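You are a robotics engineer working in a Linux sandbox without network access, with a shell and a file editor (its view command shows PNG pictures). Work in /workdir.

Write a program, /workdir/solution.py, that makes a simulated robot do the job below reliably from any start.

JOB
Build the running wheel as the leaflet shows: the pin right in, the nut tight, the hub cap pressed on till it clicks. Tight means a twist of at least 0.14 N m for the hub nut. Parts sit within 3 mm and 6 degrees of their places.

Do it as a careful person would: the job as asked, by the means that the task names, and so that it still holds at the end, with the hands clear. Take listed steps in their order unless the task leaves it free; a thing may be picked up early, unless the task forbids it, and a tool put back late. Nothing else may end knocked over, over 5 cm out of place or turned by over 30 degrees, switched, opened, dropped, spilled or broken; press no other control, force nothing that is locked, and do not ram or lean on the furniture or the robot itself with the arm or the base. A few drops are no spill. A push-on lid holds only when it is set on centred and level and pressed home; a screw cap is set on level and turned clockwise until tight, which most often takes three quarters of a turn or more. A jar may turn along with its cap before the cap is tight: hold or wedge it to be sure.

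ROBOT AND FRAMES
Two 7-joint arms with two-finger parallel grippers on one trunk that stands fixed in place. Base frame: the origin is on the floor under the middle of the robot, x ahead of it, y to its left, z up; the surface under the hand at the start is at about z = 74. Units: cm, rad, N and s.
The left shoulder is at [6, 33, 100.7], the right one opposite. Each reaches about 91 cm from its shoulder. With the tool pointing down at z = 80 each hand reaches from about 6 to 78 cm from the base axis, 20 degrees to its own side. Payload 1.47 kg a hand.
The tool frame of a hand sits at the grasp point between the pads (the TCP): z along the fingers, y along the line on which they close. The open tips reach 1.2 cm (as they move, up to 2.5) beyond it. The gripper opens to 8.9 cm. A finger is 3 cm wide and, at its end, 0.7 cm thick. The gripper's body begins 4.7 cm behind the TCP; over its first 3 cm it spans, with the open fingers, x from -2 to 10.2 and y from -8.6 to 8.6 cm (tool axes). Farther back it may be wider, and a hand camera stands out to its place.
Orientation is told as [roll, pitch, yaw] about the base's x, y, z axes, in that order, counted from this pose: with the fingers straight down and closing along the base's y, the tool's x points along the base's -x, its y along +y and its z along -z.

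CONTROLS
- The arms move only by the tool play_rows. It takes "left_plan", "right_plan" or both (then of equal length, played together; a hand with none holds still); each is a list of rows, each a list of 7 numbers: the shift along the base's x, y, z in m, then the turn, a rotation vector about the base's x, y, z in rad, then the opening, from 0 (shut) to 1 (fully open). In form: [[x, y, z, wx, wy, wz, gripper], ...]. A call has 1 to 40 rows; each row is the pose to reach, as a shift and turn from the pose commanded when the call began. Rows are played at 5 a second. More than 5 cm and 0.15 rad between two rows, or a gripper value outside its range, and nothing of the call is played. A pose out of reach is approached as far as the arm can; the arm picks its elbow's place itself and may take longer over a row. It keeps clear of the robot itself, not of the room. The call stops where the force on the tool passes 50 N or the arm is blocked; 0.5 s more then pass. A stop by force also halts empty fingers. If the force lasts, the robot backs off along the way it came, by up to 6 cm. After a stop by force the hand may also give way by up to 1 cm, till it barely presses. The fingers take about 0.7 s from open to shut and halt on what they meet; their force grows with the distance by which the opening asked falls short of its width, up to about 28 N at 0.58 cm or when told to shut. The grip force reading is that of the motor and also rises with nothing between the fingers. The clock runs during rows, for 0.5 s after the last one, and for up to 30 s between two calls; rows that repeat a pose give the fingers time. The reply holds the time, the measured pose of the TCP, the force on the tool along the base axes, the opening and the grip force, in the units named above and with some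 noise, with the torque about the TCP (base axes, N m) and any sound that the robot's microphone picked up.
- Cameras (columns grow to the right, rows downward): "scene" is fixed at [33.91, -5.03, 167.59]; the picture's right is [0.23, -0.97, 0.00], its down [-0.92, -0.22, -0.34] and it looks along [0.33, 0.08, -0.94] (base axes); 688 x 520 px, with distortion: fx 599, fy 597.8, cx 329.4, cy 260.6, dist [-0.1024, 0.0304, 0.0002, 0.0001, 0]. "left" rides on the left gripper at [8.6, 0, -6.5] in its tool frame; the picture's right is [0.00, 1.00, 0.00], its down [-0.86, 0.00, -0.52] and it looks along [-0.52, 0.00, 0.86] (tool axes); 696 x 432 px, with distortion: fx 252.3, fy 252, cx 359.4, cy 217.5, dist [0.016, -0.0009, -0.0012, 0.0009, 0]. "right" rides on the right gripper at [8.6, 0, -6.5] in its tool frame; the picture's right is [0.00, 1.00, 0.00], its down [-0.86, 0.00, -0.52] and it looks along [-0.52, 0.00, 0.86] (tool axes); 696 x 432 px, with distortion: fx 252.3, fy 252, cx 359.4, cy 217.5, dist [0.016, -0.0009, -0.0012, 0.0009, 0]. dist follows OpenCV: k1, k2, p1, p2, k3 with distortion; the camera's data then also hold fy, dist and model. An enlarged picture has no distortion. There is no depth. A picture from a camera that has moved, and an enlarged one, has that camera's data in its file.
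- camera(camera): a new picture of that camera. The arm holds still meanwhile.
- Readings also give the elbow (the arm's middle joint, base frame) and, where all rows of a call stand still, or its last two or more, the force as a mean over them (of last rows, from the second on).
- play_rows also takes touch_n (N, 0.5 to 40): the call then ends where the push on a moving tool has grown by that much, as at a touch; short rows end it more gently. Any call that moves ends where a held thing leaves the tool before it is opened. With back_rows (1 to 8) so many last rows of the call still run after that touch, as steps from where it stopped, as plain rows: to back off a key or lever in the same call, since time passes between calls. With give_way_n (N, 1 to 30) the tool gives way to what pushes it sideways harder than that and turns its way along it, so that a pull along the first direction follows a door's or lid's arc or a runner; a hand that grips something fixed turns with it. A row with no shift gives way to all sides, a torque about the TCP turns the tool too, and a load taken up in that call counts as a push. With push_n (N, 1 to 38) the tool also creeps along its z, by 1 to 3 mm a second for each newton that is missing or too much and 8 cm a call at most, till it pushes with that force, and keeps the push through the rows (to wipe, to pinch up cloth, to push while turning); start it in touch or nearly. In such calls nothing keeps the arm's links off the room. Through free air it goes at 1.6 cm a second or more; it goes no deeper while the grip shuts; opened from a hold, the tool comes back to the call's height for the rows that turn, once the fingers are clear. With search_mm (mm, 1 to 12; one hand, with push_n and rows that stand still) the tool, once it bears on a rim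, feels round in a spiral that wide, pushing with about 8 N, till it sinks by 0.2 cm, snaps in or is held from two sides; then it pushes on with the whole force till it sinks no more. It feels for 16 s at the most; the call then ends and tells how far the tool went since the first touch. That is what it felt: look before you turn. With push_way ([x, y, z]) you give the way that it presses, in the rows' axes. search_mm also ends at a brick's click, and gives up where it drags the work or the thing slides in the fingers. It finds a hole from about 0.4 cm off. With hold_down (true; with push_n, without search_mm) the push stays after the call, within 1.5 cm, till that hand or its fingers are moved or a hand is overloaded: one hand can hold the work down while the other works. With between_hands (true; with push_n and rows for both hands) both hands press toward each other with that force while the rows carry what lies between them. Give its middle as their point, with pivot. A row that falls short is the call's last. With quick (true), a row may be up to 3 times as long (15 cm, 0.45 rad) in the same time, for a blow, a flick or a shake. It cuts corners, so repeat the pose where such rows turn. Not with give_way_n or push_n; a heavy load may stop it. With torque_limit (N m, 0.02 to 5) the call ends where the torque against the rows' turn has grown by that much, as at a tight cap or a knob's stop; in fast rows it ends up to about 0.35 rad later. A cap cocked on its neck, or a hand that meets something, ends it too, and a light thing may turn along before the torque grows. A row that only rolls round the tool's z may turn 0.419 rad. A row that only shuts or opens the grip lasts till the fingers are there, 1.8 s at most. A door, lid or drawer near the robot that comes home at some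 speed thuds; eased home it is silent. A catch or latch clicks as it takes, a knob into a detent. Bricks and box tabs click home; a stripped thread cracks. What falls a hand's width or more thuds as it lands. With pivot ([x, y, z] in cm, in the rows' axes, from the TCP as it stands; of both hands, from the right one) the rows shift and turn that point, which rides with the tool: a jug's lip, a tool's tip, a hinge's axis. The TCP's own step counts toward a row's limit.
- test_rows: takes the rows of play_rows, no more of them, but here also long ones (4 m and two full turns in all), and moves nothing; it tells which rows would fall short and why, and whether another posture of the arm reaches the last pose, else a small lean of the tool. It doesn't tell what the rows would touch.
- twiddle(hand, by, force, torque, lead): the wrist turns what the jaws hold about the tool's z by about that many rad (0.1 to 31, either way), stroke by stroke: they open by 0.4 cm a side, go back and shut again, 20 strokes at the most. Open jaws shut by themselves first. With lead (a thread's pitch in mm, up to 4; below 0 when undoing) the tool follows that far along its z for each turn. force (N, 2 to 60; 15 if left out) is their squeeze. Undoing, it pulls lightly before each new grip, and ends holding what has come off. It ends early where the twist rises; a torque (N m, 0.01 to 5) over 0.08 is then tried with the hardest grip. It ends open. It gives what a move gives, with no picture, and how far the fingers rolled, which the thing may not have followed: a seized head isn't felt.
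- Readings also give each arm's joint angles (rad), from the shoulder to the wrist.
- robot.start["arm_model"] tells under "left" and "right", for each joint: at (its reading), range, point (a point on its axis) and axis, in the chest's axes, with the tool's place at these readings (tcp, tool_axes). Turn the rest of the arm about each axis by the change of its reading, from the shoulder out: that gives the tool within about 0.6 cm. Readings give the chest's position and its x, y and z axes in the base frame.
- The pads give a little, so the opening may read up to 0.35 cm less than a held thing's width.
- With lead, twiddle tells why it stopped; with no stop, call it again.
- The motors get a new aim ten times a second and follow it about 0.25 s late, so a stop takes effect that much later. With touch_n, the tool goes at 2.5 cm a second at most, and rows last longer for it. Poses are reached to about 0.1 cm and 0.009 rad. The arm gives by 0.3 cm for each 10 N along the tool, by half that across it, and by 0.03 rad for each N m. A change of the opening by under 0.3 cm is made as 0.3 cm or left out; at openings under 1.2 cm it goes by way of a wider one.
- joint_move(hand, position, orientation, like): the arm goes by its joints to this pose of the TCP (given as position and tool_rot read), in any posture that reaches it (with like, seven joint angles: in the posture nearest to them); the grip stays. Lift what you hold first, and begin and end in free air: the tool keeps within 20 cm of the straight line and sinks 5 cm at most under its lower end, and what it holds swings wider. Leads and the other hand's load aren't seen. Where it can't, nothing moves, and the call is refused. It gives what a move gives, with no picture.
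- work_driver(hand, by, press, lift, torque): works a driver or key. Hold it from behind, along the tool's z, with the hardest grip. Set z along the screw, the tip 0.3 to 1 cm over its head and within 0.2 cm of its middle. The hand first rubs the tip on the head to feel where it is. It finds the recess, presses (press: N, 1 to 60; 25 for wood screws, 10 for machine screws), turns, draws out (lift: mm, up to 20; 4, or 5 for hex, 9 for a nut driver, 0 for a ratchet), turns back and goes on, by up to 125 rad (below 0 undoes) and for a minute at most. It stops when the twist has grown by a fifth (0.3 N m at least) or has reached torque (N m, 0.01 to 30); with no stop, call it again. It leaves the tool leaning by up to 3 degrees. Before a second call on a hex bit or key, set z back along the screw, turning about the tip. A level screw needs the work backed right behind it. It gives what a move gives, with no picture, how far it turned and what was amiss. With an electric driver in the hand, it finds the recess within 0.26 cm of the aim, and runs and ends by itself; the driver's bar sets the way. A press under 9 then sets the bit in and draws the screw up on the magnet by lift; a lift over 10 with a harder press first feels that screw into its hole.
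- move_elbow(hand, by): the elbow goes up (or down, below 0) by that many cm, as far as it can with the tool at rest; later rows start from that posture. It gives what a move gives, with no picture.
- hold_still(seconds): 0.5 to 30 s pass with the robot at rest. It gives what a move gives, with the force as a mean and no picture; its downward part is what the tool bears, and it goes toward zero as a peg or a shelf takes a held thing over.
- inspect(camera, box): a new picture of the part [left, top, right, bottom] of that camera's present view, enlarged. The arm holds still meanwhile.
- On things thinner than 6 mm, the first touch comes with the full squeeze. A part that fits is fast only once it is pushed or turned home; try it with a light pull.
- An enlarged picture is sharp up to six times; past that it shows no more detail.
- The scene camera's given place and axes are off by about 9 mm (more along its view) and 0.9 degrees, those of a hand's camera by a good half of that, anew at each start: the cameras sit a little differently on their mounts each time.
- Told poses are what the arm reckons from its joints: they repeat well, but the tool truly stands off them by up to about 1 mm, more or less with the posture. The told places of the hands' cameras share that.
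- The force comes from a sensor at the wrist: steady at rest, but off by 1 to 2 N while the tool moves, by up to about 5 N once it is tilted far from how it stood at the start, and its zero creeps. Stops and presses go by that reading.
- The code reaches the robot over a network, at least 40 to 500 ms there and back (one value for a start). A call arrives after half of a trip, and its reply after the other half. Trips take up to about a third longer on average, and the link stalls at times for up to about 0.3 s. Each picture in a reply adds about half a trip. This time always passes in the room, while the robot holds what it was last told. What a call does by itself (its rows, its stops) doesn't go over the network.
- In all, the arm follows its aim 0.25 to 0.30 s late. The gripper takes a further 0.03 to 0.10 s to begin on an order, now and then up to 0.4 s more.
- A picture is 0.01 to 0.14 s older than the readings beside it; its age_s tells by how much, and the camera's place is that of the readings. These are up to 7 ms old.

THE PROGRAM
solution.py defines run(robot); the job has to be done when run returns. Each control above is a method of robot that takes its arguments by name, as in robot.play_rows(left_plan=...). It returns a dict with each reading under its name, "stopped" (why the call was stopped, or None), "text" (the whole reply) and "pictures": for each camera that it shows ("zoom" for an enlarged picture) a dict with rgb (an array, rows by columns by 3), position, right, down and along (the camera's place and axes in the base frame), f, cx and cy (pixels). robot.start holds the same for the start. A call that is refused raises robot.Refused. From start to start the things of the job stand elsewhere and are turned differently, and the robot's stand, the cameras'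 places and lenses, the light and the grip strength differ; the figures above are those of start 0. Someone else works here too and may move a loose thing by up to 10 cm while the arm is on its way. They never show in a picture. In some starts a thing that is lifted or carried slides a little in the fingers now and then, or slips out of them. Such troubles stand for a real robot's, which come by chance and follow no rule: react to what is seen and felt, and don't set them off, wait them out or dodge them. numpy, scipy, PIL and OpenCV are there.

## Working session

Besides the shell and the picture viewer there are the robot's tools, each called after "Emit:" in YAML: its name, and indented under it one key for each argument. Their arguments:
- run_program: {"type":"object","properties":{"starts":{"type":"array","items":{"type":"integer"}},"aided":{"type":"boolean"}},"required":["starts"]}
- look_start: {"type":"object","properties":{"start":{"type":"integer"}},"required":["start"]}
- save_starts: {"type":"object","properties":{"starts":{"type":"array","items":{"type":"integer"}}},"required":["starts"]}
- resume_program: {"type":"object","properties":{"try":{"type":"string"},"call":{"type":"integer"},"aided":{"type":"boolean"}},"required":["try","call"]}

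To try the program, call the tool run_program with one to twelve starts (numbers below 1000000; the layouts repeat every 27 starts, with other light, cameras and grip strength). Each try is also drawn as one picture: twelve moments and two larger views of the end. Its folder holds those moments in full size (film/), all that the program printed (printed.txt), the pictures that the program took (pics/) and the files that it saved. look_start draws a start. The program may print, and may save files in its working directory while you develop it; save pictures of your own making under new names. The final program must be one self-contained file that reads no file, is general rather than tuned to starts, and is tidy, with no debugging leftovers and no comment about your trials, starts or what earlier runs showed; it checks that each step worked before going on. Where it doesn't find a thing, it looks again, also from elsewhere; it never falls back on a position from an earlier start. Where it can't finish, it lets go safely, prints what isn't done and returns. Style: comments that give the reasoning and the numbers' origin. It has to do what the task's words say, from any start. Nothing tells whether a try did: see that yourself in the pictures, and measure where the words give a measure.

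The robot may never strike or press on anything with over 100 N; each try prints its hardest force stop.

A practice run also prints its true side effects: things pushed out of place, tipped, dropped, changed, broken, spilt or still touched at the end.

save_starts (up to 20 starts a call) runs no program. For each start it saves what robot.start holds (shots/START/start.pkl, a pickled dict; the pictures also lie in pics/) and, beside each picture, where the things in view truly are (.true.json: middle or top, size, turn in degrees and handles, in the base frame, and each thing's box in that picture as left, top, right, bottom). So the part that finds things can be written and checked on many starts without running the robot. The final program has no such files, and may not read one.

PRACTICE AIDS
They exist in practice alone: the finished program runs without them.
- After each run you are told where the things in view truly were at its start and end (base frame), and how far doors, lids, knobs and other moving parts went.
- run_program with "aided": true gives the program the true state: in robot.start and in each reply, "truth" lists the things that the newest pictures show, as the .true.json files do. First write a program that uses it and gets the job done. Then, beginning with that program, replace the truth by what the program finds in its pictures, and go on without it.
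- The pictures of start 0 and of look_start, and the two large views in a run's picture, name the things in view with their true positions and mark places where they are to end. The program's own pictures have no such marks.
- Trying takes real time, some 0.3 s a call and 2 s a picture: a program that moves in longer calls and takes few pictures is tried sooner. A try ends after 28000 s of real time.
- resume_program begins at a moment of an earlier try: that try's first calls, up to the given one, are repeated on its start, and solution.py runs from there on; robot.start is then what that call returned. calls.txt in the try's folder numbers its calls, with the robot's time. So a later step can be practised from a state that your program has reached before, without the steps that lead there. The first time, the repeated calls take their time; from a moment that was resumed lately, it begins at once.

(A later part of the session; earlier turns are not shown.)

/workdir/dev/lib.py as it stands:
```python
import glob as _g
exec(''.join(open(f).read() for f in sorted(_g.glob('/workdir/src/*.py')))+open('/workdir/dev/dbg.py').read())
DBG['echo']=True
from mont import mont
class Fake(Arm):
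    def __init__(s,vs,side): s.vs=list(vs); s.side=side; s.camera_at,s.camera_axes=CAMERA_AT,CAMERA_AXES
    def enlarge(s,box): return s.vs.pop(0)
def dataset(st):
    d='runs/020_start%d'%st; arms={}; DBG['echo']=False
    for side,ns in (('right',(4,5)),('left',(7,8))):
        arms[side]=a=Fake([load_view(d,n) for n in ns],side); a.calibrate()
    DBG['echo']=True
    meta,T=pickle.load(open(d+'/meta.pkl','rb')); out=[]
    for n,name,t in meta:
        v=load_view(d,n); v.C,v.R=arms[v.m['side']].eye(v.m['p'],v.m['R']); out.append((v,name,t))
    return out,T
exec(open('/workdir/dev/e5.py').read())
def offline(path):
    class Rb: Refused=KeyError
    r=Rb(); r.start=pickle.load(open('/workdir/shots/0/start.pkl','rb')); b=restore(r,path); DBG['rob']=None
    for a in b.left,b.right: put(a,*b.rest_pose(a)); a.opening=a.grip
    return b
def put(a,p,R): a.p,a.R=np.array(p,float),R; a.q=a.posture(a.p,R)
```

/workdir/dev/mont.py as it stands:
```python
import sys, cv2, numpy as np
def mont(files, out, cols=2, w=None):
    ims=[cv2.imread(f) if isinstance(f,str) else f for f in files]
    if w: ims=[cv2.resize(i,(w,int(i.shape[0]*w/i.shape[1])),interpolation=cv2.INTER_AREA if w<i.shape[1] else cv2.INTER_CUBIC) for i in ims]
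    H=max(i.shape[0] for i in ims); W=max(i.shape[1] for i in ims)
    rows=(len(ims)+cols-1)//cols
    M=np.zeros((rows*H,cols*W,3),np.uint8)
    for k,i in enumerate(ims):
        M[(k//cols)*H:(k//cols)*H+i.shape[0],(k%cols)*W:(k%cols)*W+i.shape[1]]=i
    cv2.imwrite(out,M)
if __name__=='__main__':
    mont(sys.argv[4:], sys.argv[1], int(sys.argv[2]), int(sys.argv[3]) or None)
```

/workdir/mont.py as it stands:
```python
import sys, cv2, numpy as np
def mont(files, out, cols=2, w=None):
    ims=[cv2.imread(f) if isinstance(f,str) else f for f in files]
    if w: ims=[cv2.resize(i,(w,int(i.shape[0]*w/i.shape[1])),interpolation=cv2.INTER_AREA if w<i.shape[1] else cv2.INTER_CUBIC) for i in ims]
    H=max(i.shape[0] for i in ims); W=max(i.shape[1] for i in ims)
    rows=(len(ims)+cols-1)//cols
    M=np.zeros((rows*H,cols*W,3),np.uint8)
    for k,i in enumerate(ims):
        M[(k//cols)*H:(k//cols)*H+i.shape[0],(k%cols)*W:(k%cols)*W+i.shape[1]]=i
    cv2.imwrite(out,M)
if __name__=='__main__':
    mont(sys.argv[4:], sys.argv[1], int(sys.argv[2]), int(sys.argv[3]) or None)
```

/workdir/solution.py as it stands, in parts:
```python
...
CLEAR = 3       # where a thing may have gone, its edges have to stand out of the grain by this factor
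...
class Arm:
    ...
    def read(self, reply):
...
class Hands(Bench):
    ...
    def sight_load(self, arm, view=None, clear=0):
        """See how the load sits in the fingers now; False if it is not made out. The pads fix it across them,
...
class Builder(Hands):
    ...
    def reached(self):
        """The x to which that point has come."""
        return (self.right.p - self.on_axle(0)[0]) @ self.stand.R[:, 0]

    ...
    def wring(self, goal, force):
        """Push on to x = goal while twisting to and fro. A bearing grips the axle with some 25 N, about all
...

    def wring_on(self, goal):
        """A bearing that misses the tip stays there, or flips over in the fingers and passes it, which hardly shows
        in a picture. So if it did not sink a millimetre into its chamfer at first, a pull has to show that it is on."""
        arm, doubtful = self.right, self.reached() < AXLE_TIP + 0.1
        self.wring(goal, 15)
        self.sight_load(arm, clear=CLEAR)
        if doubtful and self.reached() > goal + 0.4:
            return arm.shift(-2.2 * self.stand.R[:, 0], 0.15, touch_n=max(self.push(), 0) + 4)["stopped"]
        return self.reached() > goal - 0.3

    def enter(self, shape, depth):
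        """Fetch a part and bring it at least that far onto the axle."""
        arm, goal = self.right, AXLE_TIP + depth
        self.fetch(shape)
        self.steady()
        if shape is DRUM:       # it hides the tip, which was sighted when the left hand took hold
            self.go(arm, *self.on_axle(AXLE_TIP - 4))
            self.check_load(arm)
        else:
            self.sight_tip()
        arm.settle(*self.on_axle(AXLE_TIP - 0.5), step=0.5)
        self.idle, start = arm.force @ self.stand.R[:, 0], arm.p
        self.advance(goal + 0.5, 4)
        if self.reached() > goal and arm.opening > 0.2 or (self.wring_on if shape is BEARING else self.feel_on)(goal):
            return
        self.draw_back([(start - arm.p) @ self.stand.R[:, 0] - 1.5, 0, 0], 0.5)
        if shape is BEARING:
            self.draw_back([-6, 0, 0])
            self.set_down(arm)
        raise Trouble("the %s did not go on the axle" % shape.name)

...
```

Emit:
run_program:
  starts: [8100,8101,8102,8105,8110,8112,8113,8114,8117,8118,8119,8120]

```text
start 8100: the program ran to its end; ended at 1262 s after 665 calls; force stops 0; side effects: none; picture: runs/046_start8100/film.png
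truly, at the start (base frame, cm): wheel upright middle [63.7, -4.2, 79.8], turned -90.0 degrees; locking pin middle [47.1, -11.9, 74.6], turned -93.0 degrees; nylon washer middle [70.5, -12.2, 75.9], turned -90.0 degrees; nylon washer middle [70.5, -18.7, 75.9], turned -90.0 degrees; axle spacer middle [73.9, 11.4, 75.5], turned -72.0 degrees; ball bearing middle [64.5, -12.2, 76.0], turned -90.0 degrees; ball bearing middle [64.5, -18.7, 76.0], turned -90.0 degrees; wheel drum middle [64.1, 28.3, 78.0], turned -91.0 degrees; hub nut middle [57.0, -24.4, 75.6], turned -70.0 degrees; hub cap middle [48.8, -19.9, 75.7], turned 75.0 degrees; running wheel work board middle [63.0, 9.3, 75.1], turned -90.0 degrees; wheel foot middle [64.0, 9.3, 77.1], turned -90.0 degrees
truly, at the end (base frame, cm): wheel upright middle [65.5, 9.5, 83.1], turned -91.0 degrees; locking pin middle [68.7, 8.3, 77.7], turned -91.0 degrees; nylon washer middle [67.7, 9.5, 88.5], turned -91.0 degrees; nylon washer middle [64.0, 9.6, 88.4], turned -91.0 degrees; axle spacer middle [66.9, 9.5, 88.5], turned -90.0 degrees; ball bearing middle [64.7, 9.6, 88.4], turned -91.0 degrees; ball bearing middle [66.0, 9.5, 88.5], turned -91.0 degrees; wheel drum middle [63.0, 9.6, 88.3], turned -87.0 degrees; hub nut middle [63.1, 9.6, 88.4], turned -89.0 degrees; hub cap middle [61.6, 9.6, 88.4], turned 89.0 degrees; blue t-shirt middle [73.2, -38.7, 77.5], its own corners (two of the hem, then the upper outer ends) [[65.5, -39.4, 74.5], [72.7, -38.5, 74.5], [78.3, -48.8, 74.5], [67.8, -31.2, 74.5]], the middle of its top edge [81.8, -41.1, 74.9], 20% lying open

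start 8101: the program ran to its end; ended at 1095 s after 619 calls; force stops 0; side effects: none; picture: runs/046_start8101/film.png
truly, at the start (base frame, cm): wheel upright middle [63.7, -4.2, 79.8], turned -90.0 degrees; locking pin middle [51.8, -6.3, 76.1], turned -90.0 degrees; nylon washer middle [70.5, -12.2, 75.9], turned -90.0 degrees; nylon washer middle [70.5, -18.7, 75.9], turned -90.0 degrees; axle spacer middle [74.5, 4.0, 75.5], turned 124.0 degrees; ball bearing middle [64.5, -12.2, 76.0], turned -90.0 degrees; ball bearing middle [64.5, -18.7, 76.0], turned -90.0 degrees; wheel drum middle [58.7, 31.8, 78.0], turned -98.0 degrees; hub nut middle [62.1, -24.2, 75.6], turned 116.0 degrees; hub cap middle [37.2, -15.9, 74.8], turned 125.0 degrees; wheel foot middle [64.0, 9.3, 77.1], turned -90.0 degrees; running wheel work board middle [63.0, 9.3, 75.1], turned -90.0 degrees
truly, at the end (base frame, cm): wheel upright middle [65.6, 9.7, 83.1], turned -91.0 degrees; locking pin middle [68.8, 8.5, 77.7], turned -91.0 degrees; nylon washer middle [67.8, 9.7, 88.5], turned -91.0 degrees; nylon washer middle [64.1, 9.7, 88.4], turned -92.0 degrees; axle spacer middle [67.0, 9.7, 88.5], turned 89.0 degrees; ball bearing middle [66.0, 9.7, 88.5], turned -93.0 degrees; ball bearing middle [64.7, 9.7, 88.4], turned -91.0 degrees; wheel drum middle [63.1, 9.8, 88.3], turned -89.0 degrees; hub nut middle [63.2, 9.8, 88.4], turned 90.0 degrees; hub cap middle [61.7, 9.8, 88.4], turned 88.0 degrees; blue t-shirt middle [73.3, -38.7, 77.5], its own corners (two of the hem, then the upper outer ends) [[65.5, -39.4, 74.5], [72.7, -38.4, 74.5], [78.3, -48.8, 74.5], [67.9, -31.1, 74.5]], the middle of its top edge [81.8, -41.1, 74.9], 20% lying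 open

start 8102: the program ran to its end; ended at 1447 s after 724 calls; force stops 0; side effects: none; picture: runs/046_start8102/film.png
truly, at the start (base frame, cm): wheel upright middle [63.7, -4.2, 79.8], turned -90.0 degrees; locking pin middle [52.8, -12.0, 75.7], turned -73.0 degrees; nylon washer middle [70.5, -12.2, 75.9], turned -90.0 degrees; nylon washer middle [70.5, -18.7, 75.9], turned -90.0 degrees; axle spacer middle [74.1, -9.1, 75.5], turned -145.0 degrees; ball bearing middle [64.5, -12.2, 76.0], turned -90.0 degrees; ball bearing middle [64.5, -18.7, 76.0], turned -90.0 degrees; wheel drum middle [65.7, 31.8, 78.0], turned -70.0 degrees; hub nut middle [58.5, -18.7, 75.6], turned -90.0 degrees; hub cap middle [51.7, -26.4, 74.8], turned 175.0 degrees; wheel foot middle [64.0, 9.3, 77.1], turned -90.0 degrees; running wheel work board middle [63.0, 9.3, 75.1], turned -90.0 degrees
truly, at the end (base frame, cm): wheel upright middle [65.7, 9.8, 83.1], turned -92.0 degrees; locking pin middle [69.0, 8.5, 77.7], turned -91.0 degrees; nylon washer middle [64.3, 9.8, 88.4], turned -91.0 degrees; nylon washer middle [67.9, 9.7, 88.5], turned -91.0 degrees; ball bearing middle [64.9, 9.8, 88.4], turned -91.0 degrees; ball bearing middle [66.2, 9.8, 88.4], turned -92.0 degrees; wheel drum middle [63.3, 9.9, 88.3], turned -91.0 degrees; hub nut middle [63.4, 9.9, 88.4], turned -92.0 degrees; hub cap middle [61.8, 9.9, 88.4], turned 88.0 degrees; blue t-shirt middle [73.3, -38.7, 77.5], its own corners (two of the hem, then the upper outer ends) [[65.5, -39.4, 74.5], [72.7, -38.4, 74.5], [78.3, -48.8, 74.5], [67.9, -31.1, 74.5]], the middle of its top edge [81.8, -41.1, 74.9], 20% lying open

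start 8105: the program ran to its end; ended at 1391 s after 809 calls; force stops 0; side effects: none; picture: runs/046_start8105/film.png
truly, at the start (base frame, cm): wheel upright middle [63.7, -4.2, 79.8], turned -90.0 degrees; locking pin middle [46.0, -3.7, 74.6], turned -69.0 degrees; nylon washer middle [70.5, -12.2, 75.9], turned -90.0 degrees; nylon washer middle [70.5, -18.7, 75.9], turned -90.0 degrees; axle spacer middle [59.5, -9.4, 75.5], turned -85.0 degrees; ball bearing middle [64.5, -12.2, 76.0], turned -90.0 degrees; ball bearing middle [64.5, -18.7, 76.0], turned -90.0 degrees; wheel drum middle [59.3, 31.0, 78.0], turned 89.0 degrees; hub nut middle [60.3, -20.9, 75.6], turned -16.0 degrees; hub cap middle [45.2, -21.4, 74.8], turned -89.0 degrees; running wheel work board middle [63.0, 9.3, 75.1], turned -90.0 degrees; wheel foot middle [64.0, 9.3, 77.1], turned -90.0 degrees
truly, at the end (base frame, cm): wheel upright middle [65.4, 9.6, 83.2], turned -91.0 degrees; locking pin middle [68.6, 8.5, 77.7], turned -90.0 degrees; nylon washer middle [70.5, -12.2, 75.9], turned -90.0 degrees; axle spacer middle [67.0, 9.6, 88.5], turned -91.0 degrees; ball bearing middle [64.5, -12.2, 76.0], turned -90.0 degrees; ball bearing middle [66.0, 9.5, 88.5], turned -90.0 degrees; wheel drum middle [57.0, 8.8, 84.8], turned 75.0 degrees; hub nut middle [60.3, -20.9, 75.6], turned -16.0 degrees; hub cap middle [45.2, -21.4, 74.8], turned -89.0 degrees; blue t-shirt middle [73.3, -38.7, 77.5], its own corners (two of the hem, then the upper outer ends) [[65.5, -39.4, 74.5], [72.7, -38.4, 74.5], [78.3, -48.8, 74.5], [67.9, -31.1, 74.5]], the middle of its top edge [81.8, -41.1, 74.9], 20% lying open
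Stopped: the drum was not found. Not done: the drum on the axle; the bearing on the axle; the washer on the axle; the nut tight; the hub cap clicked on.

start 8110: the program ran to its end; ended at 1251 s after 677 calls; force stops 0; side effects: none; picture: runs/046_start8110/film.png
truly, at the start (base frame, cm): wheel upright middle [63.7, -4.2, 79.8], turned -90.0 degrees; locking pin middle [47.8, -9.6, 75.1], turned 112.0 degrees; nylon washer middle [70.5, -12.2, 75.9], turned -90.0 degrees; nylon washer middle [70.5, -18.7, 75.9], turned -90.0 degrees; axle spacer middle [77.4, 10.7, 75.5], turned 93.0 degrees; ball bearing middle [64.5, -12.2, 76.0], turned -90.0 degrees; ball bearing middle [64.5, -18.7, 76.0], turned -90.0 degrees; wheel drum middle [60.9, 31.1, 78.0], turned 26.0 degrees; hub nut middle [58.5, -18.7, 75.6], turned -90.0 degrees; hub cap middle [40.9, -17.4, 74.8], turned 136.0 degrees; running wheel work board middle [63.0, 9.3, 75.1], turned -90.0 degrees; wheel foot middle [64.0, 9.3, 77.1], turned -90.0 degrees; blue t-shirt middle [73.3, -38.7, 77.5], its own corners (two of the hem, then the upper outer ends) [[65.5, -39.4, 74.5], [72.7, -38.4, 74.5], [78.3, -48.8, 74.5], [67.9, -31.1, 74.5]], the middle of its top edge [81.8, -41.1, 74.9], 20% lying open; laundry basket middle [73.0, -40.0, 78.0], turned -90.0 degrees
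truly, at the end (base frame, cm): wheel upright middle [65.4, 9.5, 83.2], turned -91.0 degrees; locking pin middle [68.7, 8.3, 77.7], turned -91.0 degrees; nylon washer middle [64.0, 9.6, 88.4], turned -91.0 degrees; nylon washer middle [67.7, 9.5, 88.5], turned -91.0 degrees; axle spacer middle [66.9, 9.5, 88.4], turned 89.0 degrees; ball bearing middle [64.6, 9.5, 88.4], turned -92.0 degrees; ball bearing middle [65.9, 9.5, 88.4], turned -90.0 degrees; wheel drum middle [63.0, 9.6, 88.3], turned -96.0 degrees; hub nut middle [63.1, 9.6, 88.4], turned -91.0 degrees; hub cap middle [61.6, 9.6, 88.4], turned 88.0 degrees; blue t-shirt middle [73.3, -38.7, 77.5], its own corners (two of the hem, then the upper outer ends) [[65.5, -39.4, 74.5], [72.7, -38.4, 74.5], [78.3, -48.8, 74.5], [67.9, -31.1, 74.5]], the middle of its top edge [81.8, -41.1, 74.9], 20% lying open

start 8112: the program ran to its end; ended at 1290 s after 661 calls; force stops 0; side effects: none; picture: runs/046_start8112/film.png
truly, at the start (base frame, cm): wheel upright middle [63.7, 0.8, 79.8], turned -90.0 degrees; locking pin middle [48.4, -5.2, 75.2], turned 121.0 degrees; nylon washer middle [70.5, -7.2, 75.9], turned -90.0 degrees; nylon washer middle [70.5, -13.7, 75.9], turned -90.0 degrees; axle spacer middle [74.1, 15.9, 75.5], turned 154.0 degrees; ball bearing middle [64.5, -7.2, 76.0], turned -90.0 degrees; ball bearing middle [64.5, -13.7, 76.0], turned -90.0 degrees; wheel drum middle [64.0, 35.8, 78.0], turned -90.0 degrees; hub nut middle [58.5, -13.7, 75.6], turned -90.0 degrees; hub cap middle [38.2, -12.2, 74.8], turned -119.0 degrees; running wheel work board middle [63.0, 14.3, 75.1], turned -90.0 degrees; wheel foot middle [64.0, 14.3, 77.1], turned -90.0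 degrees
truly, at the end (base frame, cm): wheel upright middle [65.0, 14.3, 83.1], turned -91.0 degrees; locking pin middle [68.2, 13.2, 77.7], turned -91.0 degrees; nylon washer middle [67.2, 14.3, 88.5], turned -90.0 degrees; axle spacer middle [66.4, 14.3, 88.5], turned 88.0 degrees; ball bearing middle [64.2, 14.3, 88.4], turned -90.0 degrees; ball bearing middle [65.5, 14.3, 88.4], turned -91.0 degrees; wheel drum middle [62.5, 14.4, 88.3], turned -89.0 degrees; hub nut middle [62.6, 14.4, 88.4], turned -91.0 degrees; hub cap middle [61.1, 14.4, 88.4], turned -90.0 degrees; blue t-shirt middle [73.2, -33.7, 77.5], its own corners (two of the hem, then the upper outer ends) [[65.5, -34.4, 74.5], [72.7, -33.5, 74.5], [78.3, -43.8, 74.5], [67.8, -26.2, 74.5]], the middle of its top edge [81.8, -36.1, 74.9], 20% lying open; laundry basket middle [73.0, -35.0, 78.0], turned -90.0 degrees

start 8113: the program ran to its end; ended at 1827 s after 1034 calls; force stops 0; side effects: none; picture: runs/046_start8113/film.png
truly, at the start (base frame, cm): wheel upright middle [63.7, -4.2, 79.8], turned -90.0 degrees; locking pin middle [49.1, -2.9, 75.4], turned -51.0 degrees; nylon washer middle [70.5, -12.2, 75.9], turned -90.0 degrees; nylon washer middle [70.5, -18.7, 75.9], turned -90.0 degrees; axle spacer middle [76.6, 4.3, 75.5], turned 45.0 degrees; ball bearing middle [64.5, -12.2, 76.0], turned -90.0 degrees; ball bearing middle [64.5, -18.7, 76.0], turned -90.0 degrees; wheel drum middle [64.0, 30.8, 78.0], turned -90.0 degrees; hub nut middle [64.2, -23.4, 75.6], turned -58.0 degrees; hub cap middle [53.3, -24.1, 75.7], turned 47.0 degrees; blue t-shirt middle [73.3, -38.7, 77.5], its own corners (two of the hem, then the upper outer ends) [[65.5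, -39.4, 74.5], [72.7, -38.4, 74.5], [78.3, -48.8, 74.5], [67.9, -31.1, 74.5]], the middle of its top edge [81.8, -41.1, 74.9], 20% lying open; laundry basket middle [73.0, -40.0, 78.0], turned -90.0 degrees; running wheel work board middle [63.0, 9.3, 75.1], turned -90.0 degrees; wheel foot middle [64.0, 9.3, 77.1], turned -90.0 degrees
truly, at the end (base frame, cm): wheel upright middle [66.0, 9.4, 83.2], turned -92.0 degrees; locking pin middle [69.2, 7.8, 77.8], turned -92.0 degrees; nylon washer middle [68.2, 9.3, 88.5], turned -92.0 degrees; nylon washer middle [70.8, -18.7, 75.9], turned -90.0 degrees; axle spacer middle [67.4, 9.4, 88.4], turned 102.0 degrees; ball bearing middle [66.5, 9.4, 88.5], turned -92.0 degrees; ball bearing middle [65.7, 9.4, 88.5], turned -93.0 degrees; wheel drum middle [64.3, 30.8, 78.0], turned -90.0 degrees; hub nut middle [64.5, -23.4, 75.6], turned -58.0 degrees; hub cap middle [53.6, -24.2, 75.7], turned 47.0 degrees; blue t-shirt middle [73.3, -38.7, 77.5], its own corners (two of the hem, then the upper outer ends) [[65.5, -39.4, 74.5], [72.7, -38.4, 74.5], [78.3, -48.8, 74.5], [67.9, -31.1, 74.5]], the middle of its top edge [81.8, -41.1, 74.9], 20% lying open
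Stopped: the bearing stands 19 mm short of its seat. Not done: the bearing on the axle; the drum on the axle; the bearing on the axle; the washer on the axle; the nut tight; the hub cap clicked on.

start 8114: the program ran to its end; ended at 1626 s after 810 calls; force stops 0; side effects: none; picture: runs/046_start8114/film.png
truly, at the start (base frame, cm): wheel upright middle [63.7, -4.2, 79.8], turned -90.0 degrees; locking pin middle [47.9, -12.0, 75.1], turned -108.0 degrees; nylon washer middle [70.5, -12.2, 75.9], turned -90.0 degrees; nylon washer middle [70.5, -18.7, 75.9], turned -90.0 degrees; axle spacer middle [79.4, -6.1, 74.8], turned 96.0 degrees; ball bearing middle [64.5, -12.2, 76.0], turned -90.0 degrees; ball bearing middle [64.5, -18.7, 76.0], turned -90.0 degrees; wheel drum middle [67.0, 31.5, 78.0], turned -124.0 degrees; hub nut middle [63.2, -23.2, 75.6], turned 179.0 degrees; hub cap middle [53.0, -24.1, 75.7], turned -106.0 degrees; running wheel work board middle [63.0, 9.3, 75.1], turned -90.0 degrees; wheel foot middle [64.0, 9.3, 77.1], turned -90.0 degrees; blue t-shirt middle [73.3, -38.7, 77.5], its own corners (two of the hem, then the upper outer ends) [[65.5, -39.4, 74.5], [72.7, -38.4, 74.5], [78.3, -48.8, 74.5], [67.9, -31.1, 74.5]], the middle of its top edge [81.8, -41.1, 74.9], 20% lying open
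truly, at the end (base frame, cm): wheel upright middle [66.1, 9.6, 83.2], turned -92.0 degrees; locking pin middle [69.3, 8.2, 77.7], turned -92.0 degrees; nylon washer middle [68.3, 9.5, 88.5], turned -91.0 degrees; nylon washer middle [70.9, -18.7, 75.9], turned -90.0 degrees; axle spacer middle [67.5, 9.5, 88.5], turned 87.0 degrees; ball bearing middle [66.6, 9.5, 88.5], turned -90.0 degrees; ball bearing middle [65.9, 9.5, 88.5], turned -95.0 degrees; wheel drum middle [67.3, 31.5, 78.0], turned -124.0 degrees; hub nut middle [63.6, -23.2, 75.6], turned 179.0 degrees; hub cap middle [53.4, -24.1, 75.7], turned -106.0 degrees; blue t-shirt middle [73.3, -38.7, 77.5], its own corners (two of the hem, then the upper outer ends) [[65.5, -39.4, 74.5], [72.7, -38.4, 74.5], [78.3, -48.8, 74.5], [67.9, -31.1, 74.5]], the middle of its top edge [81.8, -41.1, 74.9], 20% lying open
Stopped: the bearing stands 20 mm short of its seat. Not done: the bearing on the axle; the drum on the axle; the bearing on the axle; the washer on the axle; the nut tight; the hub cap clicked on.

start 8117: the program ran to its end; ended at 1076 s after 632 calls; force stops 0; side effects: none; picture: runs/046_start8117/film.png
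truly, at the start (base frame, cm): wheel upright middle [63.7, -4.2, 79.8], turned -90.0 degrees; locking pin middle [43.5, -11.4, 74.6], turned 73.0 degrees; nylon washer middle [70.5, -12.2, 75.9], turned -90.0 degrees; nylon washer middle [70.5, -18.7, 75.9], turned -90.0 degrees; axle spacer middle [58.5, -12.2, 75.5], turned -90.0 degrees; ball bearing middle [64.5, -12.2, 76.0], turned -90.0 degrees; ball bearing middle [64.5, -18.7, 76.0], turned -90.0 degrees; wheel drum middle [64.0, 30.8, 78.0], turned -90.0 degrees; hub nut middle [56.1, -24.6, 75.6], turned -45.0 degrees; hub cap middle [43.6, -22.5, 74.8], turned 25.0 degrees; running wheel work board middle [63.0, 9.3, 75.1], turned -90.0 degrees; wheel foot middle [64.0, 9.3, 77.1], turned -90.0 degrees
truly, at the end (base frame, cm): wheel upright middle [65.2, 9.6, 83.1], turned -91.0 degrees; locking pin middle [68.5, 8.4, 77.7], turned -90.0 degrees; nylon washer middle [63.8, 9.6, 88.4], turned -90.0 degrees; nylon washer middle [67.4, 9.5, 88.5], turned -89.0 degrees; axle spacer middle [66.6, 9.6, 88.5], turned -88.0 degrees; ball bearing middle [65.7, 9.6, 88.4], turned -90.0 degrees; ball bearing middle [64.4, 9.6, 88.4], turned -90.0 degrees; wheel drum middle [62.8, 9.6, 88.3], turned -84.0 degrees; hub nut middle [62.9, 9.6, 88.4], turned -92.0 degrees; hub cap middle [61.3, 9.6, 88.4], turned 96.0 degrees; blue t-shirt middle [73.3, -38.7, 77.5], its own corners (two of the hem, then the upper outer ends) [[65.5, -39.4, 74.5], [72.7, -38.4, 74.5], [78.3, -48.8, 74.5], [67.9, -31.1, 74.5]], the middle of its top edge [81.8, -41.1, 74.9], 20% lying open

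start 8118: the program ran to its end; ended at 1277 s after 652 calls; force stops 0; side effects: none; picture: runs/046_start8118/film.png
truly, at the start (base frame, cm): wheel upright middle [63.7, 0.8, 79.8], turned -90.0 degrees; locking pin middle [47.1, 0.5, 74.6], turned -91.0 degrees; nylon washer middle [70.5, -7.2, 75.9], turned -90.0 degrees; nylon washer middle [70.5, -13.7, 75.9], turned -90.0 degrees; axle spacer middle [75.4, 11.7, 75.5], turned 56.0 degrees; ball bearing middle [64.5, -7.2, 76.0], turned -90.0 degrees; ball bearing middle [64.5, -13.7, 76.0], turned -90.0 degrees; wheel drum middle [64.0, 35.8, 78.0], turned -90.0 degrees; hub nut middle [56.1, -15.6, 75.6], turned -62.0 degrees; hub cap middle [38.8, -10.8, 74.8], turned 163.0 degrees; running wheel work board middle [63.0, 14.3, 75.1], turned -90.0 degrees; wheel foot middle [64.0, 14.3, 77.1], turned -90.0 degrees; blue t-shirt middle [73.3, -33.7, 77.5], its own corners (two of the hem, then the upper outer ends) [[65.5, -34.4, 74.5], [72.7, -33.4, 74.5], [78.3, -43.8, 74.5], [67.9, -26.1, 74.5]], the middle of its top edge [81.8, -36.1, 74.9], 20% lying open
truly, at the end (base frame, cm): wheel upright middle [65.4, 14.7, 83.1], turned -92.0 degrees; locking pin middle [68.6, 13.4, 77.7], turned -91.0 degrees; nylon washer middle [64.0, 14.7, 88.4], turned -91.0 degrees; axle spacer middle [66.8, 14.6, 88.5], turned 98.0 degrees; ball bearing middle [64.6, 14.7, 88.4], turned -91.0 degrees; ball bearing middle [65.9, 14.7, 88.4], turned -91.0 degrees; wheel drum middle [62.9, 14.7, 88.3], turned 84.0 degrees; hub nut middle [63.0, 14.7, 88.4], turned -92.0 degrees; hub cap middle [61.5, 14.8, 88.4], turned 87.0 degrees; blue t-shirt middle [73.3, -33.7, 77.5], its own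 corners (two of the hem, then the upper outer ends) [[65.5, -34.4, 74.5], [72.7, -33.4, 74.5], [78.3, -43.8, 74.5], [67.9, -26.1, 74.5]], the middle of its top edge [81.8, -36.1, 74.9], 20% lying open; laundry basket middle [73.0, -35.0, 78.0], turned -90.0 degrees

start 8119: the program ran to its end; ended at 1557 s after 942 calls; force stops 0; side effects: none; picture: runs/046_start8119/film.png
truly, at the start (base frame, cm): wheel upright middle [63.7, -4.2, 79.8], turned -90.0 degrees; locking pin middle [44.9, -11.9, 74.6], turned -72.0 degrees; nylon washer middle [70.5, -12.2, 75.9], turned -90.0 degrees; nylon washer middle [70.5, -18.7, 75.9], turned -90.0 degrees; axle spacer middle [75.5, -10.2, 75.5], turned -23.0 degrees; ball bearing middle [64.5, -12.2, 76.0], turned -90.0 degrees; ball bearing middle [64.5, -18.7, 76.0], turned -90.0 degrees; wheel drum middle [65.1, 29.9, 78.0], turned 104.0 degrees; hub nut middle [55.5, -16.7, 75.6], turned 43.0 degrees; hub cap middle [45.6, -25.6, 74.8], turned 61.0 degrees; wheel foot middle [64.0, 9.3, 77.1], turned -90.0 degrees; running wheel work board middle [63.0, 9.3, 75.1], turned -90.0 degrees
truly, at the end (base frame, cm): wheel upright middle [64.5, 9.4, 83.2], turned -90.0 degrees; locking pin middle [67.8, 8.2, 77.7], turned -90.0 degrees; nylon washer middle [66.7, 9.4, 88.4], turned -90.0 degrees; nylon washer middle [70.6, -18.6, 75.9], turned -90.0 degrees; axle spacer middle [65.9, 9.4, 88.4], turned -91.0 degrees; ball bearing middle [65.0, 9.4, 88.5], turned -90.0 degrees; ball bearing middle [64.3, 9.4, 88.4], turned 92.0 degrees; wheel drum middle [65.2, 30.0, 78.0], turned 104.0 degrees; hub nut middle [55.6, -16.6, 75.6], turned 43.0 degrees; hub cap middle [45.6, -25.6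, 74.8], turned 61.0 degrees; leaflet middle [90.2, 18.5, 87.3], turned -87.0 degrees; wheel foot middle [63.8, 9.4, 77.1], turned -90.0 degrees; running wheel work board middle [63.1, 9.4, 75.1], turned -90.0 degrees; blue t-shirt middle [73.3, -38.7, 77.5], its own corners (two of the hem, then the upper outer ends) [[65.5, -39.4, 74.5], [72.7, -38.4, 74.5], [78.3, -48.8, 74.5], [67.9, -31.1, 74.5]], the middle of its top edge [81.8, -41.1, 74.9], 20% lying open
Stopped: the bearing was not found. Not done: the bearing on the axle; the drum on the axle; the bearing on the axle; the washer on the axle; the nut tight; the hub cap clicked on.

start 8120: the program ran to its end; ended at 1214 s after 677 calls; force stops 0; side effects: none; picture: runs/046_start8120/film.png
truly, at the start (base frame, cm): wheel upright middle [68.7, -9.2, 79.8], turned -90.0 degrees; locking pin middle [52.6, -9.2, 75.2], turned -23.0 degrees; nylon washer middle [75.5, -17.2, 75.9], turned -90.0 degrees; nylon washer middle [75.5, -23.7, 75.9], turned -90.0 degrees; axle spacer middle [63.4, -14.3, 75.5], turned -12.0 degrees; ball bearing middle [69.5, -17.2, 76.0], turned -90.0 degrees; ball bearing middle [69.5, -23.7, 76.0], turned -90.0 degrees; wheel drum middle [65.3, 26.2, 78.0], turned -14.0 degrees; hub nut middle [59.2, -18.9, 75.6], turned 124.0 degrees; hub cap middle [47.0, -25.6, 74.8], turned 143.0 degrees; running wheel work board middle [68.0, 4.3, 75.1], turned -90.0 degrees; blue t-shirt middle [78.3, -43.7, 77.5], its own corners (two of the hem, then the upper outer ends) [[70.5, -44.4, 74.5], [77.7, -43.4, 74.5], [83.4, -53.8, 74.5], [72.9, -36.1, 74.5]], the middle of its top edge [86.8, -46.1, 74.9], 20% lying open; wheel foot middle [69.0, 4.3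, 77.1], turned -90.0 degrees
truly, at the end (base frame, cm): wheel upright middle [66.8, 4.7, 83.1], turned -92.0 degrees; locking pin middle [70.0, 3.5, 77.7], turned -92.0 degrees; nylon washer middle [65.4, 4.7, 88.4], turned -91.0 degrees; axle spacer middle [68.2, 4.6, 88.4], turned -94.0 degrees; ball bearing middle [66.0, 4.7, 88.4], turned -92.0 degrees; ball bearing middle [67.3, 4.7, 88.4], turned -92.0 degrees; wheel drum middle [64.3, 4.7, 88.3], turned -93.0 degrees; hub nut middle [64.5, 4.7, 88.4], turned 88.0 degrees; hub cap middle [62.9, 4.8, 88.4], turned 88.0 degrees; wheel foot middle [66.1, 4.7, 77.1], turned -92.0 degrees
```

```bash
cd /workdir; ls runs/046_start8113; cat dev/pm.py dev/t20.py; for s in 8113 8114 8119 8105; do echo == $s; awk '{printf "%s:%s:%s ", $1,int($2),substr($4,1,4)}' runs/046_start$s/calls.txt | tr ' ' '\n' | awk -F: 'NR>230 && NR<470 {d=$2-p; p=$2; printf "%s%s(%d) ", $1, ($3=="play"?"":substr($3,1,1)), d}'; echo; done
```

```text
calls.txt
film
film.png
pics
printed.txt
solution.py
import sys,glob,os,re
sys.path.insert(0,'/workdir')
from mont import mont
# pm.py run start cols width call...   (zoom pictures by call number of calls.txt; no calls: list)
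d='runs/%s_start%s/'%(sys.argv[1],sys.argv[2])
calls=[int(l.split()[0]) for l in open(d+'calls.txt') if 'inspect' in l]
pics=sorted(glob.glob(d+'pics/*_zoom.png'),key=lambda f:int(os.path.basename(f).split('_')[0]))
print(len(calls),len(pics))
m=dict(zip(calls,pics))
if len(sys.argv)>5: mont([m[int(n)] for n in sys.argv[5:]],'v/a.png',int(sys.argv[3]),int(sys.argv[4]))
else: print(' '.join(map(str,calls)))
import sys,json,glob,os
exec(open('/workdir/dev/lib.py').read())
def fin(run,st):
    d='runs/%s_start%s/'%(run,st)
    calls=[int(l.split()[0]) for l in open(d+'calls.txt') if 'inspect' in l]
    pics=sorted(glob.glob(d+'pics/*_zoom.png'),key=lambda f:int(os.path.basename(f).split('_')[0]))
    m=dict(zip(calls,pics))
    def raw(n):
        j=json.load(open(m[n][:-4]+'.json')); j['rgb']=cv2.imread(m[n])[...,::-1]
        Rc=Rotation.from_matrix(np.stack([j['right'],j['down'],j['along']],1)).as_matrix(); R=Rc@CAMERA_AXES.T; p=np.array(j['position'])-R@CAMERA_AT
        v=View(j,np.array(j['position']),Rc); v.p,v.Rt,v.n=p,R,n
        return v
    a=Fake([raw(calls[0]),raw(calls[1])],'right'); a.calibrate()
    def view(n,op):
        v=raw(n); v.C,v.R=a.eye(v.p,v.Rt); a.p,a.R,a.opening=v.p,v.Rt,op; v.screens=[a.fingers()]; return v
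    return a,view
if __name__=='__main__':
    a,view=fin('042',8106)
    ims=[]
    for n in 508,516:
        v=view(n,2.5)
        for slack in ([.3,.03,.3,.3,.3,.3],[.3,.03,.3,.3,10,.3]):
            th,s=WASHER.at([0,0,2.1],turn(X,180)).carried(a.p,a.R).fit([v],slack,axes=a.R,sweep=[.6,0,0])
            w=th.within(a.p,a.R); print(n,w.p,w.R[:,2],s)
        ims+=list(dbg_draw(DBG['last']).values())
        print(a.p,a.R[:,2])
    for n in 513,516:
        v=view(n,2.5); print(n,a.p,a.R[:,2])
    mont(ims,'v/a.png',2,800)
== 8113
231(356) 232(2) 233h(2) 234i(0) 235(2) 236(1) 237(1) 238(4) 239(3) 240h(1) 241i(0) 242(3) 243(1) 244(1) 245(4) 246(3) 247(3) 248j(3) 249(1) 250(2) 251(1) 252(2) 253(2) 254(1) 255(1) 256j(3) 257j(2) 258h(2) 259i(0) 260j(2) 261h(1) 262i(0) 263j(2) 264(2) 265j(3) 266h(1) 267i(0) 268(2) 269(3) 270(1) 271(1) 272(1) 273(3) 274j(4) 275h(1) 276i(0) 277j(2) 278h(1) 279i(0) 280(2) 281(2) 282(2) 283(2) 284(2) 285(1) 286j(1) 287h(2) 288i(0) 289(2) 290h(1) 291i(0) 292(2) 293(1) 294j(4) 295h(1) 296i(0) 297(1) 298(3) 299(1) 300(2) 301(1) 302(1) 303(2) 304h(1) 305i(0) 306(3) 307j(2) 308h(1) 309i(1) 310(4) 311h(1) 312i(0) 313(3) 314(1) 315(1) 316(5) 317(1) 318(1) 319(2) 320(3) 321(2) 322(1) 323h(1) 324i(1) 325(2) 326j(3) 327h(1) 328i(0) 329j(4) 330h(1) 331i(0) 332(2) 333j(2) 334h(1) 335i(0) 336(2) 337(2) 338(1) 339(2) 340(1) 341(2) 342h(1) 343i(0) 344(3) 345j(1) 346j(5) 347j(1) 348h(1) 349i(1) 350(1) 351h(1) 352i(0) 353(2) 354(3) 355(3) 356(2) 357(2) 358(1) 359(1) 360(1) 361(2) 362(1) 363(2) 364(1) 365(8) 366(3) 367j(3) 368(2) 369(1) 370(1) 371j(3) 372j(4) 373h(1) 374i(0) 375j(3) 376h(1) 377i(0) 378j(2) 379h(2) 380i(0) 381(5) 382j(1) 383j(3) 384j(1) 385h(2) 386i(0) 387(2) 388(3) 389(1) 390(1) 391(1) 392(2) 393(1) 394h(1) 395i(1) 396j(1) 397j(3) 398(1) 399(2) 400(1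) 401(2) 402j(3) 403j(2) 404h(2) 405i(0) 406j(2) 407h(1) 408i(1) 409j(1) 410(2) 411j(2) 412h(2) 413i(0) 414(2) 415(2) 416(1) 417(2) 418j(4) 419h(1) 420i(1) 421j(1) 422h(2) 423i(0) 424j(1) 425(2) 426(1) 427(2) 428(2) 429(2) 430(2) 431(1) 432j(1) 433h(1) 434i(1) 435(1) 436h(1) 437i(1) 438(2) 439(1) 440j(4) 441h(1) 442i(0) 443(1) 444(2) 445(1) 446(1) 447(2) 448(1) 449(4) 450(1) 451j(2) 452h(1) 453i(1) 454j(2) 455h(1) 456i(1) 457j(5) 458h(1) 459i(0) 460j(2) 461h(1) 462i(1) 463j(2) 464h(1) 465i(0) 466(2) 467j(1) 468h(2) 469i(0) 
== 8114
231(409) 232(2) 233(2) 234(1) 235j(3) 236h(1) 237i(1) 238j(2) 239h(2) 240i(0) 241(2) 242j(2) 243h(1) 244i(0) 245(2) 246(2) 247(1) 248(2) 249(1) 250(2) 251(2) 252h(1) 253i(0) 254j(3) 255j(4) 256h(2) 257i(0) 258(2) 259h(1) 260i(1) 261(2) 262(3) 263(2) 264(2) 265(2) 266(2) 267(1) 268(2) 269(1) 270(2) 271(1) 272(7) 273(3) 274j(2) 275j(4) 276h(1) 277i(0) 278j(3) 279h(2) 280i(0) 281(7) 282j(1) 283h(1) 284i(1) 285(2) 286(3) 287(1) 288(2) 289(1) 290(2) 291(2) 292h(1) 293i(0) 294j(6) 295h(1) 296i(0) 297(2) 298h(2) 299i(0) 300(2) 301(2) 302(6) 303(6) 304h(1) 305i(1) 306(4) 307(2) 308(2) 309j(4) 310(1) 311(2) 312(2) 313(2) 314j(2) 315h(2) 316i(0) 317j(3) 318h(1) 319i(0) 320j(7) 321h(1) 322i(0) 323j(2) 324h(1) 325i(1) 326j(3) 327h(1) 328i(1) 329j(2) 330(2) 331(1) 332(1) 333j(3) 334j(2) 335h(1) 336i(0) 337j(3) 338h(1) 339i(1) 340j(2) 341j(3) 342h(1) 343i(1) 344j(2) 345h(2) 346i(0) 347j(8) 348h(1) 349i(1) 350j(2) 351h(2) 352i(0) 353i(5) 354i(1) 355i(1) 356i(0) 357j(4) 358j(2) 359h(1) 360i(1) 361j(3) 362h(1) 363i(1) 364j(3) 365j(2) 366h(1) 367i(0) 368j(3) 369h(1) 370i(1) 371j(2) 372j(3) 373h(1) 374i(1) 375j(2) 376h(1) 377i(1) 378i(6) 379i(0) 380i(1) 381i(0) 382j(4) 383h(2) 384i(0) 385j(3) 386h(1) 387i(0) 388j(3) 389(1) 390j(3) 391h(1) 392i(0) 393(3) 394(2) 395(1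) 396(1) 397(3) 398j(4) 399h(2) 400i(0) 401j(3) 402h(1) 403i(0) 404j(2) 405(2) 406(3) 407(1) 408(2) 409(2) 410(2) 411(1) 412(2) 413j(1) 414h(1) 415i(1) 416(2) 417h(1) 418i(1) 419(2) 420(1) 421j(5) 422h(1) 423i(0) 424(2) 425(3) 426(1) 427(1) 428(2) 429(1) 430(2) 431h(2) 432i(0) 433j(2) 434j(3) 435j(2) 436j(5) 437h(1) 438i(1) 439(2) 440h(1) 441i(0) 442(2) 443(2) 444(1) 445(2) 446(6) 447(6) 448h(1) 449i(1) 450(6) 451(6) 452(6) 453(6) 454(1) 455(2) 456(1) 457(2) 458(2) 459(1) 460(1) 461(2) 462(2) 463(1) 464(2) 465(1) 466(4) 467(4) 468(3) 469(5) 
== 8119
231j(361) 232h(1) 233i(1) 234(5) 235j(2) 236h(1) 237i(0) 238(1) 239(3) 240(1) 241(1) 242(2) 243h(1) 244i(0) 245j(2) 246j(5) 247h(1) 248i(0) 249(2) 250h(1) 251i(0) 252(2) 253(1) 254(1) 255(1) 256(6) 257(6) 258h(1) 259i(0) 260(4) 261(2) 262(2) 263j(3) 264(1) 265(2) 266(2) 267(1) 268j(2) 269h(1) 270i(1) 271j(2) 272h(1) 273i(0) 274j(6) 275h(2) 276i(0) 277j(1) 278h(1) 279i(1) 280j(3) 281h(1) 282i(0) 283j(3) 284(1) 285(1) 286(2) 287j(3) 288j(1) 289h(1) 290i(0) 291j(3) 292h(2) 293i(0) 294j(2) 295j(3) 296h(1) 297i(0) 298j(2) 299h(1) 300i(0) 301i(6) 302i(1) 303i(0) 304i(0) 305j(3) 306j(2) 307h(1) 308i(0) 309j(2) 310h(1) 311i(0) 312j(3) 313j(3) 314h(1) 315i(0) 316j(2) 317h(2) 318i(0) 319j(2) 320j(3) 321h(1) 322i(0) 323j(2) 324h(1) 325i(1) 326i(5) 327i(0) 328i(1) 329i(0) 330j(3) 331j(3) 332h(1) 333i(0) 334j(3) 335h(1) 336i(0) 337j(2) 338(1) 339j(3) 340h(1) 341i(1) 342(2) 343(2) 344(1) 345(1) 346(2) 347(3) 348j(4) 349h(2) 350i(0) 351j(1) 352h(2) 353i(0) 354j(1) 355(2) 356(2) 357(2) 358(2) 359(2) 360(1) 361j(1) 362h(1) 363i(0) 364(3) 365h(1) 366i(0) 367(2) 368(1) 369j(2) 370j(4) 371h(1) 372i(0) 373(1) 374(3) 375(1) 376(1) 377(1) 378(2) 379h(1) 380i(0) 381j(3) 382j(1) 383j(2) 384j(4) 385h(1) 386i(1) 387(1) 388h(1) 389i(1) 390(1) 391(1) 392(1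) 393(2) 394(6) 395(6) 396(5) 397h(2) 398i(0) 399(6) 400(6) 401(5) 402(6) 403(6) 404(1) 405(1) 406(1) 407(2) 408(2) 409(0) 410(2) 411(2) 412(1) 413(1) 414(1) 415(4) 416(4) 417(4) 418(2) 419(1) 420(1) 421(1) 422(1) 423(2) 424(1) 425(2) 426(1) 427(5) 428(3) 429(4) 430(4) 431(1) 432(2) 433(1) 434(3) 435(1) 436(1) 437(1) 438(5) 439(5) 440(4) 441(1) 442(3) 443(1) 444(1) 445(3) 446(1) 447(2) 448(1) 449(1) 450(6) 451(3) 452h(1) 453i(0) 454(2) 455(1) 456(1) 457j(3) 458j(2) 459j(4) 460h(1) 461i(0) 462j(2) 463h(2) 464i(0) 465j(7) 466h(1) 467i(0) 468j(3) 469h(1) 
== 8105
231h(424) 232i(1) 233(2) 234h(2) 235i(0) 236(2) 237(2) 238(1) 239(3) 240(3) 241(2) 242(2) 243(2) 244(1) 245(2) 246(2) 247(2) 248(2) 249(7) 250(2) 251j(2) 252j(4) 253h(2) 254i(0) 255j(3) 256h(1) 257i(1) 258(6) 259j(2) 260h(1) 261i(1) 262(1) 263(3) 264(1) 265(1) 266(2) 267(1) 268(2) 269h(2) 270i(0) 271j(3) 272j(5) 273j(1) 274h(2) 275i(0) 276(2) 277h(2) 278i(0) 279(2) 280(2) 281(6) 282h(2) 283i(0) 284(7) 285(6) 286(6) 287(1) 288(1) 289(2) 290(2) 291(2) 292(1) 293(1) 294(2) 295(2) 296(1) 297(1) 298(5) 299(4) 300(4) 301(4) 302(4) 303(2) 304(2) 305(1) 306(2) 307(2) 308(1) 309(1) 310(2) 311(6) 312(3) 313j(3) 314(2) 315(1) 316(2) 317j(3) 318j(2) 319h(1) 320i(1) 321j(3) 322h(1) 323i(1) 324(2) 325j(2) 326h(1) 327i(1) 328(1) 329(4) 330(1) 331(1) 332(2) 333(1) 334(2) 335h(2) 336i(0) 337j(3) 338(1) 339(2) 340(2) 341(2) 342j(3) 343j(2) 344h(1) 345i(1) 346j(2) 347h(2) 348i(0) 349j(3) 350(2) 351j(4) 352h(1) 353i(0) 354(3) 355(2) 356(2) 357(1) 358(2) 359(2) 360j(4) 361h(2) 362i(0) 363j(2) 364j(2) 365h(1) 366i(1) 367j(2) 368j(2) 369(3) 370(2) 371(1) 372(2) 373(3) 374(2) 375(1) 376j(1) 377h(2) 378i(0) 379(2) 380h(1) 381i(1) 382(2) 383(1) 384j(4) 385j(1) 386h(2) 387i(0) 388(2) 389(2) 390(1) 391(1) 392(2) 393(2) 394(1) 395h(2) 396i(0)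 397j(5) 398j(1) 399(4) 400(2) 401j(1) 402j(4) 403h(2) 404i(0) 405j(3) 406j(2) 407j(3) 408j(3) 409j(3) 410j(2) 411j(3) 412j(3) 413j(3) 414j(2) 415j(1) 416j(3) 417j(2) 418j(2) 419j(4) 420h(2) 421i(0) 422j(10) 423h(2) 424i(0) 425j(2) 426h(2) 427i(0) 428j(2) 429j(2) 430j(3) 431j(1) 432j(3) 433h(2) 434i(0) 435j(13) 436h(1) 437i(1) 438j(3) 439h(1) 440i(1) 441j(2) 442(2) 443(2) 444(2) 445j(3) 446j(2) 447h(1) 448i(1) 449j(3) 450h(1) 451i(1) 452j(3) 453i(0) 454i(1) 455i(0) 456i(1) 457j(3) 458h(1) 459i(1) 460j(2) 461h(2) 462i(0) 463j(3) 464j(3) 465h(2) 466i(0) 467j(3) 468h(1) 469i(1) 
```

```bash
cd /workdir; python3 - <<'E'
s=open('solution.py').read()
a=s.index("    def wring_on(self, goal):"); b=s.index("    def enter(self, shape, depth):")
s=s[:a]+'''    def wring_on(self, goal):
        """Twist a bearing on. One that misses the tip stays there; should it flip past, its seat is found empty."""
        self.wring(goal, 15)
        self.sight_load(self.right, clear=CLEAR)
        return self.reached() > goal - 0.3

'''+s[b:]
g={}; exec(s,g); assert callable(g['run'])
open('solution.py','w').write(s)
E
diff /tmp/final_046.py solution.py
```

```text
1744,1746c1744
<         """A bearing that misses the tip stays there, or flips over in the fingers and passes it, which hardly shows
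<         in a picture. So if it did not sink a millimetre into its chamfer at first, a pull has to show that it is on."""
<         arm, doubtful = self.right, self.reached() < AXLE_TIP + 0.1
---
>         """Twist a bearing on. One that misses the tip stays there; should it flip past, its seat is found empty."""
1748,1750c1746
<         self.sight_load(arm, clear=CLEAR)
<         if doubtful and self.reached() > goal + 0.4:
<             return arm.shift(-2.2 * self.stand.R[:, 0], 0.15, touch_n=max(self.push(), 0) + 4)["stopped"]
---
>         self.sight_load(self.right, clear=CLEAR)
```

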